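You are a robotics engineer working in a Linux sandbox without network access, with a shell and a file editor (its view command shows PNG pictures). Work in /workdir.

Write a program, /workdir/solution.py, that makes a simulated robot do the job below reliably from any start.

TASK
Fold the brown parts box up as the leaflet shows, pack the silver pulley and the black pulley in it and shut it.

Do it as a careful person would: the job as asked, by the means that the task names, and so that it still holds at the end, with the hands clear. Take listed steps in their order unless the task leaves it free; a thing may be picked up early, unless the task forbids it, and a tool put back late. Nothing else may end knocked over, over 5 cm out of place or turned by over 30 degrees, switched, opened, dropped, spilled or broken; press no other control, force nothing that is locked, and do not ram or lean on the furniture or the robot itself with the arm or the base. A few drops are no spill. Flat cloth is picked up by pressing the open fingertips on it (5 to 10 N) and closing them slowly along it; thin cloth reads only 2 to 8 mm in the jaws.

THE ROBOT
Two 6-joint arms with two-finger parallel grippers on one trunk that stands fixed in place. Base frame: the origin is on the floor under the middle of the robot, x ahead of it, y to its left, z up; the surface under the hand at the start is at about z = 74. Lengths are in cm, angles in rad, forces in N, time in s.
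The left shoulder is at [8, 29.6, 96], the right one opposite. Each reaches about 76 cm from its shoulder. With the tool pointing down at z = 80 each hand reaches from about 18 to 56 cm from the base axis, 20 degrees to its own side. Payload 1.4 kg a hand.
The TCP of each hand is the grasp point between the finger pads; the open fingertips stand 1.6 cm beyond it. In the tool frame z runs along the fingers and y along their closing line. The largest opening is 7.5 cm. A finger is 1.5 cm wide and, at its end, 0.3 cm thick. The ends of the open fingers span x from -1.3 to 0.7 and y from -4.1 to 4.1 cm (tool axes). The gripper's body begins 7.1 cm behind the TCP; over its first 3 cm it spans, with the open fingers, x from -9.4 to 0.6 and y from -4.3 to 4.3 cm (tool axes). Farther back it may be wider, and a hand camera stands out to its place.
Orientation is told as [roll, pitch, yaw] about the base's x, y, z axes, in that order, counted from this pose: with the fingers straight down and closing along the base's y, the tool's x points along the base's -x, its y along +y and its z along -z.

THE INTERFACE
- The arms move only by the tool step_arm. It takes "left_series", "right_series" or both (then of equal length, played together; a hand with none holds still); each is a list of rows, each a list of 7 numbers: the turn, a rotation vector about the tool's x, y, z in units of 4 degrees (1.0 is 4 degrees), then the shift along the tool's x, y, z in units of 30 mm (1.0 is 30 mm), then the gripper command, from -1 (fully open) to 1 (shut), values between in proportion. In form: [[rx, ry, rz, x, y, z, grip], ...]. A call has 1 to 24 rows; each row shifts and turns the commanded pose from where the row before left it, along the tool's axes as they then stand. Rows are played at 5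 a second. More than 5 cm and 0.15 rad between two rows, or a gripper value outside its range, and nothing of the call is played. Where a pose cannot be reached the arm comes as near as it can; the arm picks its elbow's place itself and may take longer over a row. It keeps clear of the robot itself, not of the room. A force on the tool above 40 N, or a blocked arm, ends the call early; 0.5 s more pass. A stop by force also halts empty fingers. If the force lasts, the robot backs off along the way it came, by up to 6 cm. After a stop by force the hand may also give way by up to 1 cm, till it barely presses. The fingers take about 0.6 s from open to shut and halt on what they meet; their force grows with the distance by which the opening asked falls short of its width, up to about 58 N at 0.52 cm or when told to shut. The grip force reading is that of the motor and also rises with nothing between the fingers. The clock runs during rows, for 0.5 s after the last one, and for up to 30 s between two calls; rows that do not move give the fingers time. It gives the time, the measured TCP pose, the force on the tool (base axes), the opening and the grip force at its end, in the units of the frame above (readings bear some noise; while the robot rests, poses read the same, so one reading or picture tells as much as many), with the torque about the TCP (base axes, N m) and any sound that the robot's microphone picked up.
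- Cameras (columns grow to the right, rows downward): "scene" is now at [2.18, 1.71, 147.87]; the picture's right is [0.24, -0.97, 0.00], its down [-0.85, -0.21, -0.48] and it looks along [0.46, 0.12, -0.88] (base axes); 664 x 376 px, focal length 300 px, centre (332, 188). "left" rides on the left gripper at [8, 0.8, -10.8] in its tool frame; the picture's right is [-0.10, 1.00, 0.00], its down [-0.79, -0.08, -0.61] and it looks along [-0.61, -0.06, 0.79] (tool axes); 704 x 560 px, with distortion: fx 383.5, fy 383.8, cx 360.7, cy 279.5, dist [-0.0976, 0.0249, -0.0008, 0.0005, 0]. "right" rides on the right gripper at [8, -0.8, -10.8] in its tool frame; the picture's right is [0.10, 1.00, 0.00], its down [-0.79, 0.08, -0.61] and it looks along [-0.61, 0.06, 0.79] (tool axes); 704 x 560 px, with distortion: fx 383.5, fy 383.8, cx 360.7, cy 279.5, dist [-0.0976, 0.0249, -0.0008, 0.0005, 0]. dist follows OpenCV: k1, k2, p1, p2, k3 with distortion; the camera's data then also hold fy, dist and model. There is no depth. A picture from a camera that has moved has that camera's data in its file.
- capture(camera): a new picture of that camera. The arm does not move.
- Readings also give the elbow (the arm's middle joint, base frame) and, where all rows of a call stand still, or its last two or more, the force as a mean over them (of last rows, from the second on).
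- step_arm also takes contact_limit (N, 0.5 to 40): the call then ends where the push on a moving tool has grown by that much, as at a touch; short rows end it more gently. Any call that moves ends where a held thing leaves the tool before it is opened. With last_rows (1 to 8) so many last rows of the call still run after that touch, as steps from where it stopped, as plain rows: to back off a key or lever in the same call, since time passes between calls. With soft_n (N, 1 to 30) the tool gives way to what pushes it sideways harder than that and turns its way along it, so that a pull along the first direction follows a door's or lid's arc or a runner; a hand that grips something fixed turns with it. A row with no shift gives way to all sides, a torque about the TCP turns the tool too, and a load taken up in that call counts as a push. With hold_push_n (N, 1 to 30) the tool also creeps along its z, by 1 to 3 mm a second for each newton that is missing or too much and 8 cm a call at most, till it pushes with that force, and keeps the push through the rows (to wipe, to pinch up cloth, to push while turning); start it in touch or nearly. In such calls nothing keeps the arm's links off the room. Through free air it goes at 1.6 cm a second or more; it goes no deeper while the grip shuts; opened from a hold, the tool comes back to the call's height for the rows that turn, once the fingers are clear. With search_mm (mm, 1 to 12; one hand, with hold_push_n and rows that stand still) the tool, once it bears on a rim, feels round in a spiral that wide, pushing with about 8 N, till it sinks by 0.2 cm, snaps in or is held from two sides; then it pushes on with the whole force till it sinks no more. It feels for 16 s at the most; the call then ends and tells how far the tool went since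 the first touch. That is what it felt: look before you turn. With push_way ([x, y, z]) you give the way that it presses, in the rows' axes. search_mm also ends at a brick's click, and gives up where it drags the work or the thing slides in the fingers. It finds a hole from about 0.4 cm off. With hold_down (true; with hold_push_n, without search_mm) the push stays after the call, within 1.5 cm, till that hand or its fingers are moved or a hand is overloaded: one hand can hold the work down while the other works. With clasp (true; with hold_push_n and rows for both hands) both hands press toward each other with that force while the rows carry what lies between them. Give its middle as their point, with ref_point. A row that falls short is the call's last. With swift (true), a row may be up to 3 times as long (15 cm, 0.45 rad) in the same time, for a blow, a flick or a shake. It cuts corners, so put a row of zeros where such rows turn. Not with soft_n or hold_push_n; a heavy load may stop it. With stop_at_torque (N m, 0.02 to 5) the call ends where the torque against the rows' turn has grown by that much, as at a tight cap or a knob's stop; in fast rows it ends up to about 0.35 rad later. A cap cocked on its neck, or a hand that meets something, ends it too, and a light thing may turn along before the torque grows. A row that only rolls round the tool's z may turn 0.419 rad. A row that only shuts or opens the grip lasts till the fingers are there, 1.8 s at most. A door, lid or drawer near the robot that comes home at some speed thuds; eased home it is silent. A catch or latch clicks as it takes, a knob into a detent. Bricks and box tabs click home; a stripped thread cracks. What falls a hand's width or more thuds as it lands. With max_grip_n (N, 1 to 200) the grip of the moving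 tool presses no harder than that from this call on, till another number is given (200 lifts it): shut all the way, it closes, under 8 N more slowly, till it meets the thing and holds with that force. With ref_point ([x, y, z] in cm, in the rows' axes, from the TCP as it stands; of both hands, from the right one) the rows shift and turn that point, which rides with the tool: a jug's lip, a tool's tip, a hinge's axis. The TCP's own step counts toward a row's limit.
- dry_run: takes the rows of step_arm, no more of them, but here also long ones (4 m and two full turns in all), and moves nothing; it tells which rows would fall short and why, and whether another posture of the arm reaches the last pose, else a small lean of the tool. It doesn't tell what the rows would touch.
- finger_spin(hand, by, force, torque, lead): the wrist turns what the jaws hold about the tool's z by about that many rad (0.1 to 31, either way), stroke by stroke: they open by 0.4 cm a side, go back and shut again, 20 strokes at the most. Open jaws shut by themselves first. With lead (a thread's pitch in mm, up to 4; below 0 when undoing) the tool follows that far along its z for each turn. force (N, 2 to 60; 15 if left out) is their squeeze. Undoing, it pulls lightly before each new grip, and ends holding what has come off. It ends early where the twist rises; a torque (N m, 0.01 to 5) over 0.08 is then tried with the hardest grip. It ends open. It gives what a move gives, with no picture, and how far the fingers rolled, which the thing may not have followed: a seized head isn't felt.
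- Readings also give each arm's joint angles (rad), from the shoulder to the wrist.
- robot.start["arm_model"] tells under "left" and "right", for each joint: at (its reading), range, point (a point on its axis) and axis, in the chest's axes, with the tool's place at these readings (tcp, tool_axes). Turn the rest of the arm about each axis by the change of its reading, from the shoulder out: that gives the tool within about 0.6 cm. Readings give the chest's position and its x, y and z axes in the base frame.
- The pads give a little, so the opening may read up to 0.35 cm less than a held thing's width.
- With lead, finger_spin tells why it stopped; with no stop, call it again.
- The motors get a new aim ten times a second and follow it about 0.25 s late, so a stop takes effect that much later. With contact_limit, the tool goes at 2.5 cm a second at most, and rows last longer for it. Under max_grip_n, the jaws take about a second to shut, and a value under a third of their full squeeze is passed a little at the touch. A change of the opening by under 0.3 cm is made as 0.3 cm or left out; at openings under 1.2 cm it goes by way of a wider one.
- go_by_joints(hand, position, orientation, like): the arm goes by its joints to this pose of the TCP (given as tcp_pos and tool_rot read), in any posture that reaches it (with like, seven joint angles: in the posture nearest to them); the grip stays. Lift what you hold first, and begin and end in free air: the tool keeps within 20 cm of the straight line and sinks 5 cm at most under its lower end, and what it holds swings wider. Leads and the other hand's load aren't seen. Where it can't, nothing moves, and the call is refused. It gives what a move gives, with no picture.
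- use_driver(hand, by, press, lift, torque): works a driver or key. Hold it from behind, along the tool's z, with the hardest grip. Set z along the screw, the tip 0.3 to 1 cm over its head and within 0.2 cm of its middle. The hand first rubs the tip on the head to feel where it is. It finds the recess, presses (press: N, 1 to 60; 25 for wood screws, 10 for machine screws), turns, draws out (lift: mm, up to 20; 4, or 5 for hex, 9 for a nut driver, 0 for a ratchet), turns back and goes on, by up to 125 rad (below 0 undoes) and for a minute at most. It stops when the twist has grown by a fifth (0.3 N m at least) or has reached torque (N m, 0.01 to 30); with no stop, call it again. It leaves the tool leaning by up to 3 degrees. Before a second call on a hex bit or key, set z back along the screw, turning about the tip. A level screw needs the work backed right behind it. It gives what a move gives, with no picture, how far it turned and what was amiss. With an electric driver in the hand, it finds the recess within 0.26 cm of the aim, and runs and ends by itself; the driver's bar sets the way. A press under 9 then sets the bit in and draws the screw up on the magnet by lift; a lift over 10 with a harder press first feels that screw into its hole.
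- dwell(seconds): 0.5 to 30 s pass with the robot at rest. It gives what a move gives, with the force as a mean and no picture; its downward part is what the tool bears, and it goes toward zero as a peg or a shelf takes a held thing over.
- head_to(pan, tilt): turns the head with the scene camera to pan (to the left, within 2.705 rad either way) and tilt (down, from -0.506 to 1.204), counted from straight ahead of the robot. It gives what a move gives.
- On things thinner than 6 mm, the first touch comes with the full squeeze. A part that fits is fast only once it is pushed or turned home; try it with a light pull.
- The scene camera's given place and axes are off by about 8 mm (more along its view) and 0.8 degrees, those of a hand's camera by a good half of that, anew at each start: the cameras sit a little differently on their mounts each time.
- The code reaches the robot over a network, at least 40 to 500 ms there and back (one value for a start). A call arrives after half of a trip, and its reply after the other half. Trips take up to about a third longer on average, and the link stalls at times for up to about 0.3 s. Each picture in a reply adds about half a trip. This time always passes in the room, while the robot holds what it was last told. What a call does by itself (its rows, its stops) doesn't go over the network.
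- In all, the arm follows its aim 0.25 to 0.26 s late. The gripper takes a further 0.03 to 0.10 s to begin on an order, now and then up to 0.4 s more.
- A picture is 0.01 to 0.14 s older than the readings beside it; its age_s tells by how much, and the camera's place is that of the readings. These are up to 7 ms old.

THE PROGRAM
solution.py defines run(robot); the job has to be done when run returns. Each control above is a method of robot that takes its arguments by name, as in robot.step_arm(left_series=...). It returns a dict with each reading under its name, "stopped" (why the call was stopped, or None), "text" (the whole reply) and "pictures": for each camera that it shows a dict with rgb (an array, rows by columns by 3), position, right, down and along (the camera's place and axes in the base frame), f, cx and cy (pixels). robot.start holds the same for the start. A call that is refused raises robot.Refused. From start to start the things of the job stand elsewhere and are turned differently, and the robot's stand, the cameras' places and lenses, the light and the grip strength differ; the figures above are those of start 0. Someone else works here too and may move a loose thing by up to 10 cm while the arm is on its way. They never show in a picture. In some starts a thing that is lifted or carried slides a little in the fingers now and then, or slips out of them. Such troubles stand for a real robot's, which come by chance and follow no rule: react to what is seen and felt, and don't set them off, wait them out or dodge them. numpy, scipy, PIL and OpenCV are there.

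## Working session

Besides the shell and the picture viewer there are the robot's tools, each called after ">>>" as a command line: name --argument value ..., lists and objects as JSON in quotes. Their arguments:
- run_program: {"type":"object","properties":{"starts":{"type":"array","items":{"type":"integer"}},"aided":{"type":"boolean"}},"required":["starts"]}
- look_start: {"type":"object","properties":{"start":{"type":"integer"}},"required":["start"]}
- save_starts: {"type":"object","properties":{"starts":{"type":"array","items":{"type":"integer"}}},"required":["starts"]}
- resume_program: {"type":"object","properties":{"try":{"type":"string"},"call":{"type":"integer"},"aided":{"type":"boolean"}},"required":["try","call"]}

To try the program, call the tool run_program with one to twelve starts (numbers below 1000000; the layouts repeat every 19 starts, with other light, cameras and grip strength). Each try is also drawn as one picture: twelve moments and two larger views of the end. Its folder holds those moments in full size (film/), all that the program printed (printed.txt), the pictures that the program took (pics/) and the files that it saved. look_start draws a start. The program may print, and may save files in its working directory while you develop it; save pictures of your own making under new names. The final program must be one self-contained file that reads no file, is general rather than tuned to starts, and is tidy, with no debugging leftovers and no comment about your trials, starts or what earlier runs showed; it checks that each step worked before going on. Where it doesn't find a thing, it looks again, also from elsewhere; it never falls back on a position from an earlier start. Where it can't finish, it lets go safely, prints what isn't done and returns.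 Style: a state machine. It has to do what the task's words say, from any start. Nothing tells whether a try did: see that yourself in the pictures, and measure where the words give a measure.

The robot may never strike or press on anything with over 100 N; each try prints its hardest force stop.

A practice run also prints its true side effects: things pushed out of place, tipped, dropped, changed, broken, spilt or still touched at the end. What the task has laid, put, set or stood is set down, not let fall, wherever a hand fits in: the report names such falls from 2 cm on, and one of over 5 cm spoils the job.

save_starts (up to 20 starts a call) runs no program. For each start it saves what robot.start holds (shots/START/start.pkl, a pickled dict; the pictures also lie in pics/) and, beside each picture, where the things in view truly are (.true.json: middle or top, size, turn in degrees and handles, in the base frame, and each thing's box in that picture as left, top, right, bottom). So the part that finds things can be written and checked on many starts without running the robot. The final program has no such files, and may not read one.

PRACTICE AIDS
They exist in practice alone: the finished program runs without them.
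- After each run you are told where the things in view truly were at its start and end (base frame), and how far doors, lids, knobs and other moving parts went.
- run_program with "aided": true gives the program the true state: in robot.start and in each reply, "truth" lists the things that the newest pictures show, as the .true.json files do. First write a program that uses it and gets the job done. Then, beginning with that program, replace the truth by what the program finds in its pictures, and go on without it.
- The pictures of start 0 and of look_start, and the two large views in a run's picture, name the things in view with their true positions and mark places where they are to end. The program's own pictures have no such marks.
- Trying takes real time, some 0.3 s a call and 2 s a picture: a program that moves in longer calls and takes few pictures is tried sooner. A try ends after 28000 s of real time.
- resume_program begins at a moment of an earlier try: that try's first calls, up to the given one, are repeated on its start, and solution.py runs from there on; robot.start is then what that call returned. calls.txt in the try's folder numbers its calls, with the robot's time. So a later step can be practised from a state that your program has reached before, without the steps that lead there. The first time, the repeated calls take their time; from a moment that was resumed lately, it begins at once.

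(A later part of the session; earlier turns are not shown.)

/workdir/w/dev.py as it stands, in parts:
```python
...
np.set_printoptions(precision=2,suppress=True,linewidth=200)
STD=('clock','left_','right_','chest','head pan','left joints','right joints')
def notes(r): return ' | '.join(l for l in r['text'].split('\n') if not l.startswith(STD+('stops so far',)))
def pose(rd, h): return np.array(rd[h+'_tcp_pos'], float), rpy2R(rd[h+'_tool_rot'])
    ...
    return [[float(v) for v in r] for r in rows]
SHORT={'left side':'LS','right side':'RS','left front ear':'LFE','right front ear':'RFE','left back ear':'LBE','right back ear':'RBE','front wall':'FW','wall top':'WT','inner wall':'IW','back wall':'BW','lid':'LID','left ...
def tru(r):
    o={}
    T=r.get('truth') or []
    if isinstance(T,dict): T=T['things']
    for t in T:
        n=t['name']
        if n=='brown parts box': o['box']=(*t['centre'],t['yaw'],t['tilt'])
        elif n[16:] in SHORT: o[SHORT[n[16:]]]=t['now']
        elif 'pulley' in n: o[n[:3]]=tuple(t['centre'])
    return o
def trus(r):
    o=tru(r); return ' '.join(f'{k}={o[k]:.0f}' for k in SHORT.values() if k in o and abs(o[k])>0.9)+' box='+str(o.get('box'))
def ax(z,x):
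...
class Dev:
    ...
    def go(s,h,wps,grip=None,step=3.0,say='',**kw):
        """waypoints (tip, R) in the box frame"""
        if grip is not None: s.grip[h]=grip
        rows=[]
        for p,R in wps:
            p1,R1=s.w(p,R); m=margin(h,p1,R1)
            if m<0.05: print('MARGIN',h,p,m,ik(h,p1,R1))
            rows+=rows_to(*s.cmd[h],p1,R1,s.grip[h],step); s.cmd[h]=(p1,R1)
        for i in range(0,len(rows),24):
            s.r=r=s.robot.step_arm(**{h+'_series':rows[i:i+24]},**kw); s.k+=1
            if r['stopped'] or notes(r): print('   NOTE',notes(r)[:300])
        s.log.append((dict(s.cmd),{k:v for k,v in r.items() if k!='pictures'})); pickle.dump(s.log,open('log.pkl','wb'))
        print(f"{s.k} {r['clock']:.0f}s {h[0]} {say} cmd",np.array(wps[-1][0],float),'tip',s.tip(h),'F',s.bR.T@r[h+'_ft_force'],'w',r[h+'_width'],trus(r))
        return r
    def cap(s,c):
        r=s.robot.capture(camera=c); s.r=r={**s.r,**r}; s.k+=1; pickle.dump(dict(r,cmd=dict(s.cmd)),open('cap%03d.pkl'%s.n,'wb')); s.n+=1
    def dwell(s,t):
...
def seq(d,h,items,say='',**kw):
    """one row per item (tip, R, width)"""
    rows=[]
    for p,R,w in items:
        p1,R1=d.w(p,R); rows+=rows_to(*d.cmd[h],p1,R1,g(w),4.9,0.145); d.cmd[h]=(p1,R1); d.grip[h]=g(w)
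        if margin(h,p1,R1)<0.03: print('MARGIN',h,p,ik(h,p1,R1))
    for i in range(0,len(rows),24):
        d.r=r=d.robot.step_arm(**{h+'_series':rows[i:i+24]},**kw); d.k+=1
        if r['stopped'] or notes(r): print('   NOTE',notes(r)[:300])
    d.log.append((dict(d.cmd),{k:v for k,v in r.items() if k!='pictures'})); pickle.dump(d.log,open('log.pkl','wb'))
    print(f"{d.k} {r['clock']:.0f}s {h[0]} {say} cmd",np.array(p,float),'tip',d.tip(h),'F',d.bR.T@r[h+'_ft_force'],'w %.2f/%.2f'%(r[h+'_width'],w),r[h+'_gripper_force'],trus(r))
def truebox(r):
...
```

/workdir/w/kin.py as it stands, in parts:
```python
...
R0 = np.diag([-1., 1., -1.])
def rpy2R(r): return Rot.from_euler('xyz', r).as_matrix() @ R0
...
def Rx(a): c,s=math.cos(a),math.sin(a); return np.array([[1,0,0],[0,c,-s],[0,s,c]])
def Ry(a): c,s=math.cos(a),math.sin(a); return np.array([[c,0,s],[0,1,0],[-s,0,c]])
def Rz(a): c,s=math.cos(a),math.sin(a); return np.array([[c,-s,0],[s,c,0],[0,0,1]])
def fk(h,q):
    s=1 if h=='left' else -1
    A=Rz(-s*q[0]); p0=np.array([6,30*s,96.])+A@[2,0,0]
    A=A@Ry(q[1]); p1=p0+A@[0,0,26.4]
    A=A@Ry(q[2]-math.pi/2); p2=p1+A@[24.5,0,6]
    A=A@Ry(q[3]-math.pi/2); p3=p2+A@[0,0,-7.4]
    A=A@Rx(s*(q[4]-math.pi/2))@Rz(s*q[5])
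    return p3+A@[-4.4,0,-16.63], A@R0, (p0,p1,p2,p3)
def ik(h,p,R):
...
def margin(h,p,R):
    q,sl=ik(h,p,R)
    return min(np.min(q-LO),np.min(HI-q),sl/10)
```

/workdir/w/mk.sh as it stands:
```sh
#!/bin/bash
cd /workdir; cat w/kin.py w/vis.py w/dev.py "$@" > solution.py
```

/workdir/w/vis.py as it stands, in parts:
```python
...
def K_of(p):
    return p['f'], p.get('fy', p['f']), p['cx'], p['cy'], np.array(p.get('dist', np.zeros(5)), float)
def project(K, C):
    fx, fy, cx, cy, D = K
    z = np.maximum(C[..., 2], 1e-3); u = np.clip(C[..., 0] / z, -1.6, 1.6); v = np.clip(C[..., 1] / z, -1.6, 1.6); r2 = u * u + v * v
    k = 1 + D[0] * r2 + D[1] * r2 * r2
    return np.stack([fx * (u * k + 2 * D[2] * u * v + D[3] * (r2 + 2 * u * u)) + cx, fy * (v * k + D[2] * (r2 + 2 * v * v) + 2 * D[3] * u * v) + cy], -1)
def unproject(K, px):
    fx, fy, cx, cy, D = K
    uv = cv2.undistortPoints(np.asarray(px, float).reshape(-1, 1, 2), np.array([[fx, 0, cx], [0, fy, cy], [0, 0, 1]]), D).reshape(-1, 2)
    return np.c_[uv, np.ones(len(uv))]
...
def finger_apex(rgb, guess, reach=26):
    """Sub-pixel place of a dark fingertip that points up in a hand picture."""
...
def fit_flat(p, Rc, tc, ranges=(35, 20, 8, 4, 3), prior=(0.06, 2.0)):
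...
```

```bash
cd /workdir; python3 - <<'EOF'
for f in ('kin','vis','dev'): exec(open(f'/workdir/w/{f}.py').read())
D=pickle.load(open('runs/009_start6/ana.pkl','rb'))
np.set_printoptions(precision=4)
for h in ('left','right'):
    M=[];T=[]
    for s in range(19):
        d=pickle.load(open(f'/workdir/shots/{s}/start.pkl','rb')); p=d['pictures'][h]; t,R=pose(d,h); Rw=np.array([p['right'],p['down'],p['along']])
        M.append(R.T@Rw.T); T.append(R.T@(p['position']-t))
    print(Rot.from_matrix(M).mean().as_matrix().T,np.mean(T,0))
a=-np.array([8,0.8,-10.8+0.35]); print(a/np.linalg.norm(a))
EOF
cat > w/ctl.py <<'EOF'

STIFF = np.array([80., 80., 80., 10., 10., 10.])
TIP = np.array([-0.27, 0, 1.82])
APEX = np.array([0.52, 0, 1.5])
def unit(v): v = np.asarray(v, float); return v / np.linalg.norm(v)
def rotvec(R): return Rot.from_matrix(R).as_rotvec()
def turn(v): return Rot.from_rotvec(v).as_matrix()
def jacobian(h, q):
    p, R, (p0, p1, p2, p3) = fk(h, q); s = 1 if h == 'left' else -1; tip = p + R @ TIP
    A = Rz(-s * q[0]); y = A[:, 1]
    axes = [np.array([0, 0, -s]), y, y, y, s * (A @ Ry(q[1] + q[2] + q[3] - math.pi))[:, 0], -s * R[:, 2]]
    at = [np.array([6, 30 * s, 96.]), p0, p1, p2, p3, p3]
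    return np.array([np.r_[np.cross(a, tip - o), a] for a, o in zip(axes, at)]).T
class Arm:
    def __init__(self, side, reply):
        self.side = side; s = 1 if side == 'left' else -1
        along = unit([-8, -0.8 * s, 10.43]); right = unit([-0.1 * s, 1, 0])
        self.mount_R = np.stack([right, np.cross(along, right), along], 1); self.mount_t = np.array([8, 0.8 * s, -10.8])
        self.cam_R, self.cam_t = self.mount_R.copy(), self.mount_t.copy()
        self.offset, self.shift = np.zeros(6), np.zeros(3)
        self.read(reply); self.aim = self.reading; self.width = reply[side + '_width']
        self.goal = self.actual(); self.push = np.zeros(3)
    def read(self, reply):
        h = self.side
        self.reading = np.array(reply[h + '_tcp_pos'], float), rpy2R(reply[h + '_tool_rot'])
        self.q = ik(h, *self.reading)[0]
    def joints_at(self, pic):
        R = np.array([pic['right'], pic['down'], pic['along']]).T @ self.mount_R.T
        R = Rot.from_matrix(R).as_matrix()
        return ik(self.side, pic['position'] - R @ self.mount_t, R)[0]
    def actual(self, q=None):
        p, R, _ = fk(self.side, (self.q if q is None else q) + self.offset)
        return p + R @ TIP + self.shift, R
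    def camera(self, pic):
        tip, R = self.actual(self.joints_at(pic))
        return R @ self.cam_R, tip + R @ (self.cam_t - TIP)
    def joints_for(self, tip, R):
        return ik(self.side, tip - self.shift - R @ TIP, R)[0] - self.offset
    def command(self, tip, R, push):
        q = self.joints_for(tip, R)
        q = q + jacobian(self.side, q)[:3].T @ push / 100 / STIFF
        return fk(self.side, q)[:2]
    def felt(self):
        """Force that the motors put on the fingertips, joint friction included."""
        tau = (ik(self.side, *self.aim)[0] - self.q) * STIFF; w = 1 / np.array([.3, .6, .6, .08, .08, .08])
        return np.linalg.lstsq(jacobian(self.side, self.q)[:3].T / 100 * w[:, None], tau * w, rcond=None)[0]
    def set_fingertips(self, pic, width):
        K = K_of(pic); half = width / 2 + 0.1
        seen = [finger_apex(pic['rgb'], project(K, self.mount_R.T @ (APEX + [0, s * half, 0] - self.mount_t))) for s in (-1, 1)]
        if seen[0] is None or seen[1] is None: return False
        rays = unproject(K, seen); r = rays @ self.mount_R.T
        depth = np.linalg.lstsq(np.c_[-r[0], r[1]], [0, 2 * half, 0], rcond=None)[0]
        self.apex = depth @ rays / 2; self.cam_t = APEX - self.cam_R @ self.apex
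        return True
    def calibrate(self, views):
        """views: (joint readings, camera axes, camera place) as measured on the blank."""
        def misfit(v):
            out = [v[:6] / [0.05, 0.015, 0.015, 0.04, 0.04, 0.03], v[6:9] / 3.0, v[9:] / 0.008]
            for q, Rc, pc in views:
                p, R, _ = fk(self.side, q + v[:6])
                out += [(pc + Rc @ self.apex - p - R @ APEX - v[6:9]) / 0.08, rotvec(Rc @ (R @ turn(v[9:]) @ self.mount_R).T) / 0.003]
            return np.concatenate(out)
        fit = least_squares(misfit, np.zeros(12), loss='soft_l1', f_scale=2.0); v = fit.x
        self.offset, self.shift = v[:6], v[6:9]
        self.cam_R = turn(v[9:]) @ self.mount_R; self.cam_t = APEX - self.cam_R @ self.apex
        self.goal = self.actual(ik(self.side, *self.aim)[0])
        return float(np.sqrt(np.mean(fit.fun[12:] ** 2)))
EOF
cat > w/dev2.py <<'EOF'

import json, pickle, time
np.set_printoptions(precision=2,suppress=True,linewidth=200)
STD=('clock','left_','right_','chest','head pan','left joints','right joints','stops so far')
def notes(r): return ' | '.join(l for l in r['text'].split('\n') if not l.startswith(STD))
SHORT={'left side':'LS','right side':'RS','left front ear':'LFE','right front ear':'RFE','left back ear':'LBE','right back ear':'RBE','front wall':'FW','wall top':'WT','inner wall':'IW','back wall':'BW','lid':'LID','left lid wing':'LW','right lid wing':'RW','lid flap':'FL'}
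def tru(r):
    o={}
    for t in r.get('truth') or []:
        n=t['name']
        if n=='brown parts box': o['box']=(*t['centre'],t['yaw'],t['tilt'])
        elif n[16:] in SHORT: o[SHORT[n[16:]]]=t['now']
        elif 'pulley' in n: o[n[:3]]=tuple(t['centre'])
    return o
def trus(r):
    o=tru(r); return ' '.join(f'{k}={o[k]:.0f}' for k in SHORT.values() if k in o and abs(o[k])>0.9)+' B'+str(o.get('box')).replace(' ','')
def truebox(r):
    T={t['name']:t for t in r['truth']}; a=[];b=[]
    for n,k,v in (('','centre',(0,0)),(' left side','pivot',(-9.15,0)),(' right side','pivot',(9.15,0)),(' front wall','pivot',(0,-8.16)),(' back wall','pivot',(0,8.16))):
        n='brown parts box'+n
        if n in T: a.append(complex(*v)); b.append(complex(*T[n][k][:2]))
    a=np.array(a);b=np.array(b); z=np.sum((b-b.mean())*np.conj(a-a.mean())); z/=abs(z); c=b.mean()-z*a.mean()
    return np.array([c.real,c.imag,74.]),Rz(np.angle(z))
d2r=math.radians
def ori(yaw,pitch=0,roll=0): return Rz(d2r(yaw))@Ry(d2r(pitch))@Rx(d2r(roll))@R0
def rx(a): return Rx(d2r(a))
def ry(a): return Ry(d2r(a))
def rz(a): return Rz(d2r(a))
def V(*a): return np.array(a,float)
class Dev:
    def __init__(s,robot):
        s.robot=robot; s.r=robot.start; s.arm={h:Arm(h,s.r) for h in('left','right')}; s.n=0; s.k=0; s.log=[]; s.states={}
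        s.bp,s.bR=truebox(s.r)
    def restore(s,blob):
        s.arm,s.bp,s.bR,s.k=pickle.loads(blob); s.arm={h:Arm.__new__(Arm) for h in s.arm} if False else s.arm
    def snap(s):
        s.states[s.k]=({h:dict(a.__dict__) for h,a in s.arm.items()},s.bp,s.bR); pickle.dump(s.states,open('states.pkl','wb'))
    def load(s,run,k):
        A,s.bp,s.bR=pickle.load(open(f'/workdir/runs/{run}/states.pkl','rb'))[k]; s.k=k
        for h in A: s.arm[h].__dict__.update(A[h])
    def rebox(s): s.bp,s.bR=truebox(s.r)
    def tip(s,h): return s.bR.T@(s.arm[h].actual()[0]-s.bp)
    def rows(s,h,wps,step,astep):
        a=s.arm[h]; rows=[]
        for w in wps:
            p1=s.bp+s.bR@np.array(w[0],float); R1=s.bR@w[1]; w1=w[2] if len(w)>2 and w[2] is not None else a.width
            f1=s.bR@np.array(w[3],float) if len(w)>3 else np.zeros(3)
            p0,R_=a.goal; rv=rotvec(R_.T@R1); w0,f0=a.width,a.push
            n=max(1,math.ceil(np.linalg.norm(p1-p0)/step-1e-6),math.ceil(np.linalg.norm(rv)/astep),math.ceil(np.linalg.norm(f1-f0)/3),w[4] if len(w)>4 else 1)
            m=margin(h,p1-R1@TIP,R1)
            if m<0.08: print('MARGIN',h,w[0],m,ik(h,p1-R1@TIP,R1))
            for t in np.arange(1,n+1)/n:
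                pc,Rc=a.command(p0+t*(p1-p0),R_@turn(t*rv),f0+t*(f1-f0)); pa,Ra=a.aim
                rows.append([float(v) for v in (*(rotvec(Ra.T@Rc)/d2r(4)),*(Ra.T@(pc-pa)/3),np.clip(1-2*(w0+t*(w1-w0))/7.5,-1,1))]); a.aim=(pc,Rc)
            a.goal=(p1,R1); a.width=w1; a.push=f1
        return rows
    def go(s,h,wps,step=3.0,astep=0.11,say='',quiet=False,**kw):
        """waypoints (tip, R, width, push, rows) in the box frame"""
        if isinstance(h,str): plan={h:wps}
        else: plan=dict(zip(h,wps))
        rows={k:s.rows(k,w,step,astep) for k,w in plan.items()}; n=max(map(len,rows.values()))
        for k in rows: rows[k]+=[[0,0,0,0,0,0,rows[k][-1][6]]]*(n-len(rows[k]))
        for i in range(0,n,24):
            s.r=r=s.robot.step_arm(**{k+'_series':v[i:i+24] for k,v in rows.items()},**kw); s.k+=1
            if r['stopped'] or notes(r): print('   NOTE',notes(r)[:300])
        for a in s.arm.values(): a.read(r)
        s.log.append(({k:(a.aim,a.q) for k,a in s.arm.items()},{k:v for k,v in r.items() if k!='pictures'})); pickle.dump(s.log,open('log.pkl','wb')); s.snap()
        if not quiet:
            for h in plan:
                a=s.arm[h]; print(f"{s.k} {h[0]} {say} to",np.array(plan[h][-1][0],float),'err',s.tip(h)-plan[h][-1][0],np.degrees(s.bR.T@rotvec(a.actual()[1]@a.goal[1].T)).round(1),'F',(s.bR.T@a.felt()).round(1),'w%.1f g%.1f'%(r[h+'_width'],r[h+'_gripper_force']),trus(r))
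        return r
    def cap(s,c):
        r=s.robot.capture(camera=c); s.r=r={**s.r,**r}; s.k+=1
        pickle.dump(dict(r,arms={h:dict(a.__dict__) for h,a in s.arm.items()},box=(s.bp,s.bR)),open('cap%03d.pkl'%s.k,'wb')); s.snap()
        return r['pictures'][c]
    def dwell(s,t):
        s.r=r=s.robot.dwell(seconds=t); s.k+=1; print(s.k,'dwell',t,trus(r)); s.snap()
    def calib(s,h,poses):
        a=s.arm[h]; views=[]
        for i,(p,R) in enumerate(poses):
            s.go(h,[(p,R,7.5 if i==0 else 0),(p,R)],quiet=True); pic=s.cap(h)
            if i==0: print('tips',a.set_fingertips(pic,s.r[h+'_width']))
            Rw,pw=a.camera(pic); Rc,tc,n,e,cov=fit_flat(pic,Rw.T@s.bR,Rw.T@(s.bp-pw))
            if n>60:
                Rt=s.bR@Rc.T; views.append((a.joints_at(pic),Rt,s.bp-Rt@tc)); rms=a.calibrate(views)
            else: print('weak view',n)
        print(h,'calibrated',len(views),rms,np.degrees(a.offset),a.shift); s.snap()
EOF
sed -i 's#w/vis.py w/dev.py#w/vis.py w/ctl.py w/dev2.py#' w/mk.sh
cat > w/e.py <<'EOF'
def run(robot):
    d=Dev(robot)
    d.go('right',[((0,-35,20),ori(20))],quiet=True)
    d.calib('left',[((0,4,10),ori(0)),((4,2,6),ori(-10,15,20)),((-4,6,7),ori(-50,-20,0)),((0,0,6),ori(-90,0,-20)),((3,5,12),ori(-90,10,20)),((-3,3,5),ori(-40,10,-25))])
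    d.go('left',[((-4,33,20),ori(0))],quiet=True)
    d.calib('right',[((0,-4,10),ori(20)),((4,-4,6),ori(20,15,-20)),((-4,-6,7),ori(60,-20,0)),((0,0,6),ori(100,0,20)),((3,-5,12),ori(100,10,-20)),((-3,-3,5),ori(50,10,25))])
    d.cap('scene')
EOF
w/mk.sh w/e.py
```

```text
[[-0.0976  0.9952  0.0001]
 [-0.7869 -0.0771 -0.6123]
 [-0.6093 -0.0599  0.7906]] [  7.9847   0.784  -10.7557]
[[ 0.0975  0.9952  0.    ]
 [-0.7869  0.0771 -0.6122]
 [-0.6093  0.0597  0.7907]] [  7.9869  -0.7854 -10.8155]
[-0.6068 -0.0607  0.7926]
```

>>> run_program --starts '[6]' --aided true

```text
start 6: the program crashed; ended at 26 s after 16 calls; force stops 0; side effects: none; picture: runs/010_start6/film.png
truly, at the start (base frame, cm): brown parts box middle [34.8, 3.3, 74.1], turned -19.0 degrees; silver pulley middle [51.8, -10.0, 75.3], turned 134.0 degrees; brown parts box inside top [34.9, 3.5, 74.3], turned -19.0 degrees; black pulley middle [29.3, -18.9, 75.3], turned 109.0 degrees; brown parts box left back ear middle [27.6, 16.4, 74.1], turned to 0.0 degrees (shut 90.0, open 0.0); brown parts box back wall middle [38.1, 12.9, 74.1], turned to -0.0 degrees (shut 90.0, open 0.0); brown parts box left side middle [24.3, 6.9, 74.1], turned to 0.0 degrees (shut 90.0, open 0.0); brown parts box left lid wing middle [31.7, 25.5, 74.1], turned to 0.0 degrees (shut 90.0, open 0.0); brown parts box lid middle [41.2, 22.0, 74.1], turned to 0.0 degrees (shut 90.0, open 0.0); brown parts box inner wall middle [30.1, -10.5, 74.1], turned to 0.0 degrees (shut 90.0, open 0.0); brown parts box right back ear middle [48.6, 9.3, 74.1], turned to 0.0 degrees (shut 90.0, open 0.0); brown parts box left front ear middle [21.0, -2.8, 74.1], turned to 0.0 degrees (shut 90.0, open 0.0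); brown parts box wall top middle [30.8, -8.4, 74.1], turned to 0.0 degrees (shut 90.0, open 0.0); brown parts box front wall middle [31.6, -6.3, 74.1], turned to -0.0 degrees (shut 90.0, open 0.0); brown parts box right side middle [45.3, -0.3, 74.1], turned to 0.0 degrees (shut 90.0, open 0.0); brown parts box right lid wing middle [50.9, 19.0, 74.1], turned to 0.0 degrees (shut 90.0, open 0.0)
truly, at the end (base frame, cm): brown parts box middle [34.8, 3.3, 74.1], turned -19.0 degrees; silver pulley middle [51.8, -10.0, 75.3], turned 134.0 degrees; brown parts box inside top [34.9, 3.5, 74.3], turned -19.0 degrees; black pulley middle [29.3, -18.9, 75.3], turned 109.0 degrees; brown parts box front wall middle [31.6, -6.3, 74.1], turned to -0.0 degrees (shut 90.0, open 0.0); brown parts box wall top middle [30.8, -8.4, 74.1], turned to 0.0 degrees (shut 90.0, open 0.0); brown parts box inner wall middle [30.1, -10.5, 74.1], turned to 0.0 degrees (shut 90.0, open 0.0); brown parts box right side middle [45.3, -0.3, 74.1], turned to 0.0 degrees (shut 90.0, open 0.0); brown parts box right front ear middle [42.0, -9.9, 74.1], turned to 0.0 degrees (shut 90.0, open 0.0); brown parts box left side middle [24.3, 6.9, 74.1], turned to 0.0 degrees (shut 90.0, open 0.0); brown parts box left front ear middle [21.0, -2.8, 74.1], turned to 0.0 degrees (shut 90.0, open 0.0); brown parts box back wall middle [38.1, 12.9, 74.1], turned to -0.0 degrees (shut 90.0, open 0.0); brown parts box lid flap middle [44.2, 30.7, 74.1], turned to 0.0 degrees (shut 90.0, open 0.0); brown parts box right back ear middle [48.6, 9.3, 74.1], turned to 0.0 degrees (shut 90.0, open 0.0); brown parts box left back ear middle [27.6, 16.4, 74.1], turned to 0.0 degrees (shut 90.0, open 0.0); brown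 parts box left lid wing middle [31.7, 25.5, 74.1], turned to 0.0 degrees (shut 90.0, open 0.0)
truly, parts that move: brown parts box left back ear turns from 90 (shut) to 0 (open) degrees: 0 at the start, 0 to 0 on the way, 0 at the end; brown parts box back wall turns from 90 (shut) to 0 (open) degrees: -0 at the start, -0 to -0 on the way, -0 at the end; brown parts box left side turns from 90 (shut) to 0 (open) degrees: 0 at the start, 0 to 0 on the way, 0 at the end; brown parts box left lid wing turns from 90 (shut) to 0 (open) degrees: 0 at the start, 0 to 0 on the way, 0 at the end; brown parts box lid turns from 90 (shut) to 0 (open) degrees: 0 at the start, 0 to 0 on the way, 0 at the end; brown parts box inner wall turns from 90 (shut) to 0 (open) degrees: 0 at the start, 0 to 0 on the way, 0 at the end; brown parts box right back ear turns from 90 (shut) to 0 (open) degrees: 0 at the start, 0 to 0 on the way, 0 at the end; brown parts box left front ear turns from 90 (shut) to 0 (open) degrees: 0 at the start, 0 to 0 on the way, 0 at the end
 74, in <module>
  File "solution.py", line 314, in run
    d.calib('right',[((0,-4,10),ori(20)),((4,-4,6),ori(20,15,-20)),((-4,-6,7),ori(60,-20,0)),((0,0,6),ori(100,0,20)),((3,-5,12),ori(100,10,-20)),((-3,-3,5),ori(50,10,25))])
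    ~~~~~~~^^^^^^^^^^^^^^^^^^^^^^^^^^^^^^^^^^^^^^^^^^^^^^^^^^^^^^^^^^^^^^^^^^^^^^^^^^^^^^^^^^^^^^^^^^^^^^^^^^^^^^^^^^^^^^^^^^^^^^^^^^^^^^^^^^^^^^^^^^^^^^^^^^^^^^^^^^^^^^^^^
  File "solution.py", line 306, in calib
    Rt=s.bR@Rc.T; views.append((a.joints_at(pic),Rt,s.bp-Rt@tc)); rms=a.calibrate(views)
                                                                      ~~~~~~~~~~~^^^^^^^
  File "solution.py", line 217, in calibrate
    fit = least_squares(misfit, np.zeros(12), loss='soft_l1', f_scale=2.0); v = fit.x
    return func(*args, **kwargs)
    vector_fun = VectorFunction(
        fun_wrapped,
    ...<6 lines>...
        workers=workers
    )
    self._update_fun()
    ~~~~~~~~~~~~~~~~^^
    self.f = self.fun_wrapped(xp_copy(self.x))
             ~~~~~~~~~~~~~~~~^^^^^^^^^^^^^^^^^
    return np.atleast_1d(self.fun(x))
                         ~~~~~~~~^^^
    return self.f(x, *self.args, **self.kwargs)
           ~~~~~~^^^^^^^^^^^^^^^^^^^^^^^^^^^^^^
  File "solution.py", line 215, in misfit
    out += [(pc + Rc @ self.apex - p - R @ APEX - v[6:9]) / 0.08, rotvec(Rc @ (R @ turn(v[9:]) @ self.mount_R).T) / 0.003]
                       ^^^^^^^^^
AttributeError: 'Arm' object has no attribute 'apex'
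```

```bash
cd /workdir; ls; ls w runs; cat w/mk.sh; cat w/kin.py; cat w/vis.py
```

```text
pics
runs
shots
solution.py
start0
w
runs:
002_start11
003_start8
004_start8
005_start8
006_start11
007_start11
008_start11
009_start6
010_start6

w:
a.png
ana1.py
ana2.py
ana3.py
crops.py
ctl.py
dev.py
dev2.py
e.py
kin.py
last.sh
lib0.py
m0.png
m1.png
mk.sh
mont.py
off.npy
outline.py
rect.py
vis.py
#!/bin/bash
cd /workdir; cat w/kin.py w/vis.py w/ctl.py w/dev2.py "$@" > solution.py
import numpy as np, math
from scipy.spatial.transform import Rotation as Rot
R0 = np.diag([-1., 1., -1.])
def rpy2R(r): return Rot.from_euler('xyz', r).as_matrix() @ R0
def R2rpy(R): return Rot.from_matrix(R @ R0).as_euler('xyz')
def fk_model(m, q, chest=np.array([0,0,96.])):
    R=np.eye(3); t=np.zeros(3); pts=[]
    for a,p,at,qi in zip(m['axis'],m['point'],m['at'],q):
        a=np.array(a);p=np.array(p)
        pts.append(R@p+t+chest)
        if not a.any(): continue
        Ri=Rot.from_rotvec(a/np.linalg.norm(a)*(qi-at)).as_matrix()
        t=R@(p-Ri@p)+t; R=R@Ri
    return R@np.array(m['tcp'])+t+chest, R@np.array(m['tool_axes']).T, pts

LO=np.array([-2.583,-1.536,0.035,-1.536,0.035,-2.059]); HI=np.array([3.019,2.059,3.054,1.536,3.107,2.059])
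def Rx(a): c,s=math.cos(a),math.sin(a); return np.array([[1,0,0],[0,c,-s],[0,s,c]])
def Ry(a): c,s=math.cos(a),math.sin(a); return np.array([[c,0,s],[0,1,0],[-s,0,c]])
def Rz(a): c,s=math.cos(a),math.sin(a); return np.array([[c,-s,0],[s,c,0],[0,0,1]])
def fk(h,q):
    s=1 if h=='left' else -1
    A=Rz(-s*q[0]); p0=np.array([6,30*s,96.])+A@[2,0,0]
    A=A@Ry(q[1]); p1=p0+A@[0,0,26.4]
    A=A@Ry(q[2]-math.pi/2); p2=p1+A@[24.5,0,6]
    A=A@Ry(q[3]-math.pi/2); p3=p2+A@[0,0,-7.4]
    A=A@Rx(s*(q[4]-math.pi/2))@Rz(s*q[5])
    return p3+A@[-4.4,0,-16.63], A@R0, (p0,p1,p2,p3)
def ik(h,p,R):
    s=1 if h=='left' else -1
    A=R@R0
    W=p-A@[-4.4,0,-16.63]-[6,30*s,96]
    az=math.atan2(W[1],W[0]); B=Rz(-az)@A
    # B = Ry(t) Rx(a) Rz(b)
    a=math.asin(np.clip(-B[1,2],-1,1)); t=math.atan2(B[0,2],B[2,2]); b=math.atan2(B[1,0],B[1,1])
    r=math.hypot(W[0],W[1])-2+7.4*math.sin(t); z=W[2]+7.4*math.cos(t)
    L1,L2=26.4,math.hypot(24.5,6); d=math.hypot(r,z)
    c=(d*d-L1*L1-L2*L2)/(2*L1*L2)
    e=math.acos(np.clip(c,-1,1))
    q2=math.atan2(r,z)-math.atan2(L2*math.sin(e),L1+L2*math.cos(e))
    q3=e+math.atan2(6,24.5)
    q=np.array([-s*az,q2,q3,t-q2-q3+math.pi,s*a+math.pi/2,s*b])
    return q, L1+L2-d
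def margin(h,p,R):
    q,sl=ik(h,p,R)
    return min(np.min(q-LO),np.min(HI-q),sl/10)
import cv2
from scipy.optimize import least_squares
CARD = 0.3
TABLE = 74.0
def _mirror(poly): return [(-x, y) for x, y in poly][::-1]
def _sym(half): return half + _mirror(half)
_side = [(9.15, -7.82), (13.07, -7.82), (13.07, 7.82), (9.15, 7.82)]
_fear = [(9.45, -12.87), (11.88, -12.87), (12.87, -10.85), (12.87, -7.82), (9.45, -7.82)]
_bear = [(9.45, 7.82), (12.87, 7.82), (12.87, 10.5), (11.88, 12.48), (9.45, 12.48)]
_wing = [(8.68, 12.65), (9.3, 12.8), (9.92, 13.24), (10.62, 13.99), (11.24, 14.98), (11.82, 16.1), (11.82, 25.57), (8.68, 26.8)]
# name: parent, point on the crease, crease axis, outline (anticlockwise, on the flat blank)
PANELS = {
    'floor': (None, None, None, _sym([(9.15, -8.16), (9.15, 8.16)])),
    'LS': ('floor', (-9.15, 0), (0, 1), _mirror(_side)),
    'RS': ('floor', (9.15, 0), (0, -1), _side),
    'LFE': ('LS', (0, -7.82), (-1, 0), _mirror(_fear)),
    'RFE': ('RS', (0, -7.82), (-1, 0), _fear),
    'LBE': ('LS', (0, 7.82), (1, 0), _mirror(_bear)),
    'RBE': ('RS', (0, 7.82), (1, 0), _bear),
    'FW': ('floor', (0, -8.16), (-1, 0), _sym([(9.3, -12.07), (9.3, -9.2), (9.15, -8.16)])),
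    'WT': ('FW', (0, -12.07), (-1, 0), _sym([(8.9, -12.73), (8.9, -12.07)])),
    'IW': ('WT', (0, -12.73), (-1, 0), _sym([(3.25, -16.47), (3.4, -16.77), (6.7, -16.77), (6.85, -16.47), (8.6, -16.47), (8.89, -12.73)])),
    'BW': ('floor', (0, 8.16), (1, 0), _sym([(9.15, 8.16), (9.15, 12.05)])),
    'LID': ('BW', (0, 12.05), (1, 0), _sym([(8.68, 12.05), (8.68, 27.34)])),
    'LW': ('LID', (-8.68, 0), (0, 1), _mirror(_wing)),
    'RW': ('LID', (8.68, 0), (0, -1), _wing),
    'FL': ('LID', (0, 27.34), (1, 0), _sym([(8.28, 27.34), (7.07, 30.5)])),
}
SLOT = [(3.22, -7.3), (6.87, -7.3), (6.87, -7.73), (3.22, -7.73)]
def K_of(p):
    return p['f'], p.get('fy', p['f']), p['cx'], p['cy'], np.array(p.get('dist', np.zeros(5)), float)
def project(K, C):
    fx, fy, cx, cy, D = K
    z = np.maximum(C[..., 2], 1e-3); u = np.clip(C[..., 0] / z, -1.6, 1.6); v = np.clip(C[..., 1] / z, -1.6, 1.6); r2 = u * u + v * v
    k = 1 + D[0] * r2 + D[1] * r2 * r2
    return np.stack([fx * (u * k + 2 * D[2] * u * v + D[3] * (r2 + 2 * u * u)) + cx, fy * (v * k + D[2] * (r2 + 2 * v * v) + 2 * D[3] * u * v) + cy], -1)
def unproject(K, px):
    fx, fy, cx, cy, D = K
    uv = cv2.undistortPoints(np.asarray(px, float).reshape(-1, 1, 2), np.array([[fx, 0, cx], [0, fy, cy], [0, 0, 1]]), D).reshape(-1, 2)
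    return np.c_[uv, np.ones(len(uv))]
def sample(img, px):
    s = px.shape[:-1]; m = px.reshape(-1, s[-1], 2).astype('f4')
    o = cv2.remap(img, m[..., 0], m[..., 1], cv2.INTER_LINEAR, borderMode=cv2.BORDER_REPLICATE)
    return o.reshape(s + img.shape[2:])
def finger_apex(rgb, guess, reach=26):
    """Sub-pixel place of a dark fingertip that points up in a hand picture."""
    x0, y0 = int(guess[0]) - reach - 14, int(guess[1]) - reach
    cut = rgb[y0:y0 + 2 * reach + 20, x0:x0 + 2 * reach + 28, 1].astype('f4')
    big = cv2.resize(cv2.GaussianBlur(cut, (0, 0), 0.6), None, fx=4, fy=4, interpolation=cv2.INTER_CUBIC)
    dark = np.percentile(big[-40:], 12); level = np.median(big[:60]); apex = None
    for _ in range(2):
        if level < 1.5 * dark + 8: return None
        n, lab, st, _ = cv2.connectedComponentsWithStats((big < (dark + level) / 2).astype('u1'))
        if n < 2: return None
        ys, xs = np.nonzero(lab == 1 + np.argmax(st[1:, 4]))
        top = ys.min()
        if top < 16: return None
        near = ys < top + 12
        if np.ptp(xs[near]) > 60: return None
        apex = np.array([xs[near].mean(), np.percentile(ys[near], 5)])
        ax = int(apex[0]); level = np.median(big[top - 16:top - 8, max(ax - 16, 0):ax + 16]); dark = np.median(big[top + 12:top + 24, max(ax - 4, 0):ax + 4])
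    return (apex + 0.5) / 4 - 0.5 + [x0, y0]

NAMES = list(PANELS)
def in_polygon(poly, pts):
    x, y = pts[..., 0], pts[..., 1]; inside = np.zeros(x.shape, bool)
    for (x0, y0), (x1, y1) in zip(poly, poly[1:] + poly[:1]):
        if y0 != y1: inside ^= ((y0 > y) != (y1 > y)) & (x < x0 + (y - y0) * (x1 - x0) / (y1 - y0))
    return inside
def _cut_edges(gap=0.4):
    rows = []
    loops = [(i, PANELS[n][3]) for i, n in enumerate(NAMES)] + [(0, SLOT), (0, _mirror(SLOT))]
    for k, (i, poly) in enumerate(loops):
        for a, b in zip(np.array(poly), np.roll(poly, -1, 0)):
            L = np.linalg.norm(b - a)
            if L < 0.35: continue
            n = np.array([b[1] - a[1], a[0] - b[0]]) / L; m = max(1, int(L / gap))
            for t in (np.arange(m) + 0.5) / m:
                p = a + t * (b - a)
                if k >= len(NAMES) or not any(in_polygon(PANELS[o][3], p + 0.03 * n) for o in NAMES): rows.append([*p, 0, *n, 0, i])
    rows = np.array(rows)
    return rows[:, :3], rows[:, 3:6], rows[:, 6].astype(int)
EDGE_P, EDGE_N, EDGE_OF = _cut_edges()
def panel_frames(angles):
    Rs, ts = [np.eye(3)], [np.array([0, 0, CARD / 2])]
    for n in NAMES[1:]:
        parent, p, a, _ = PANELS[n]; j = NAMES.index(parent); p = np.array([*p, 0.]); q = math.radians(angles.get(n, 0.))
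        R = Rx(q * a[0]) if a[0] else Ry(q * a[1])
        Rs.append(Rs[j] @ R); ts.append(Rs[j] @ (p - R @ p) + ts[j])
    return np.array(Rs), np.array(ts)
def fit_flat(p, Rc, tc, ranges=(35, 20, 8, 4, 3), prior=(0.06, 2.0)):
    K = K_of(p); img = cv2.GaussianBlur(p['rgb'].astype('f4'), (0, 0), 0.7); H, W = img.shape[:2]
    P = EDGE_P + [0, 0, CARD]; Tn = np.cross(EDGE_N, [0, 0, 1]); R00, e0 = Rc, -Rc.T @ tc
    for rng in ranges:
        C = P @ Rc.T + tc; px = project(K, C)
        tg = project(K, (P + 0.05 * Tn) @ Rc.T + tc) - px; n = np.c_[tg[:, 1], -tg[:, 0]]; n /= np.linalg.norm(n, axis=1)[:, None] + 1e-9
        n *= np.sign(np.sum(n * (project(K, (P + 0.05 * EDGE_N) @ Rc.T + tc) - px), 1))[:, None]
        ts = np.arange(-rng - 2, rng + 2.01, 0.5)
        prof = sample(img, px[:, None] + n[:, None] * ts[None, :, None])
        c = prof[..., 0]; dr = c[:, :-2] - c[:, 2:]; j = np.argmax(dr[:, 3:-3], 1) + 3; i = np.arange(len(j))
        a, b, e = dr[i, j - 1], dr[i, j], dr[i, j + 1]; t = ts[j + 1] + 0.25 * np.clip((a - e) / (a - 2 * b + e - 1e-9), -2, 2)
        q = px + n * t[:, None]; ins = sample(img, (q - 3 * n)[:, None])[:, 0]; out = sample(img, q[:, None] + n[:, None] * np.array([3, 5, 8, 12])[None, :, None])
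        ok = (C[:, 2] > 3) & (px[:, 0] > 8) & (px[:, 0] < W - 8) & (px[:, 1] > 8) & (px[:, 1] < H - 8) & (ins[:, 0] > 1.03 * ins[:, 1]) & (ins[:, 0] > 90) & (b > 8) & (out[..., 1] > 1.1 * out[..., 0]).any(1)
        def f(x):
            R = Rot.from_rotvec(x[:3]).as_matrix() @ Rc; t = tc + x[3:]
            return np.r_[np.sum((project(K, P[ok] @ R.T + t) - q[ok]) * n[ok], 1), Rot.from_matrix(R @ R00.T).as_rotvec() / prior[0] * rng / 8, (-R.T @ t - e0) / prior[1] * rng / 8]
        r = least_squares(f, np.zeros(6), loss='cauchy', f_scale=rng / 6); Rc = Rot.from_rotvec(r.x[:3]).as_matrix() @ Rc; tc = tc + r.x[3:]
    good = np.abs(r.fun[:-6]) < 0.8
    return Rc, tc, int(good.sum()), np.sqrt(np.median(r.fun ** 2)), np.linalg.inv(r.jac.T @ r.jac + 1e-9 * np.eye(6))
```

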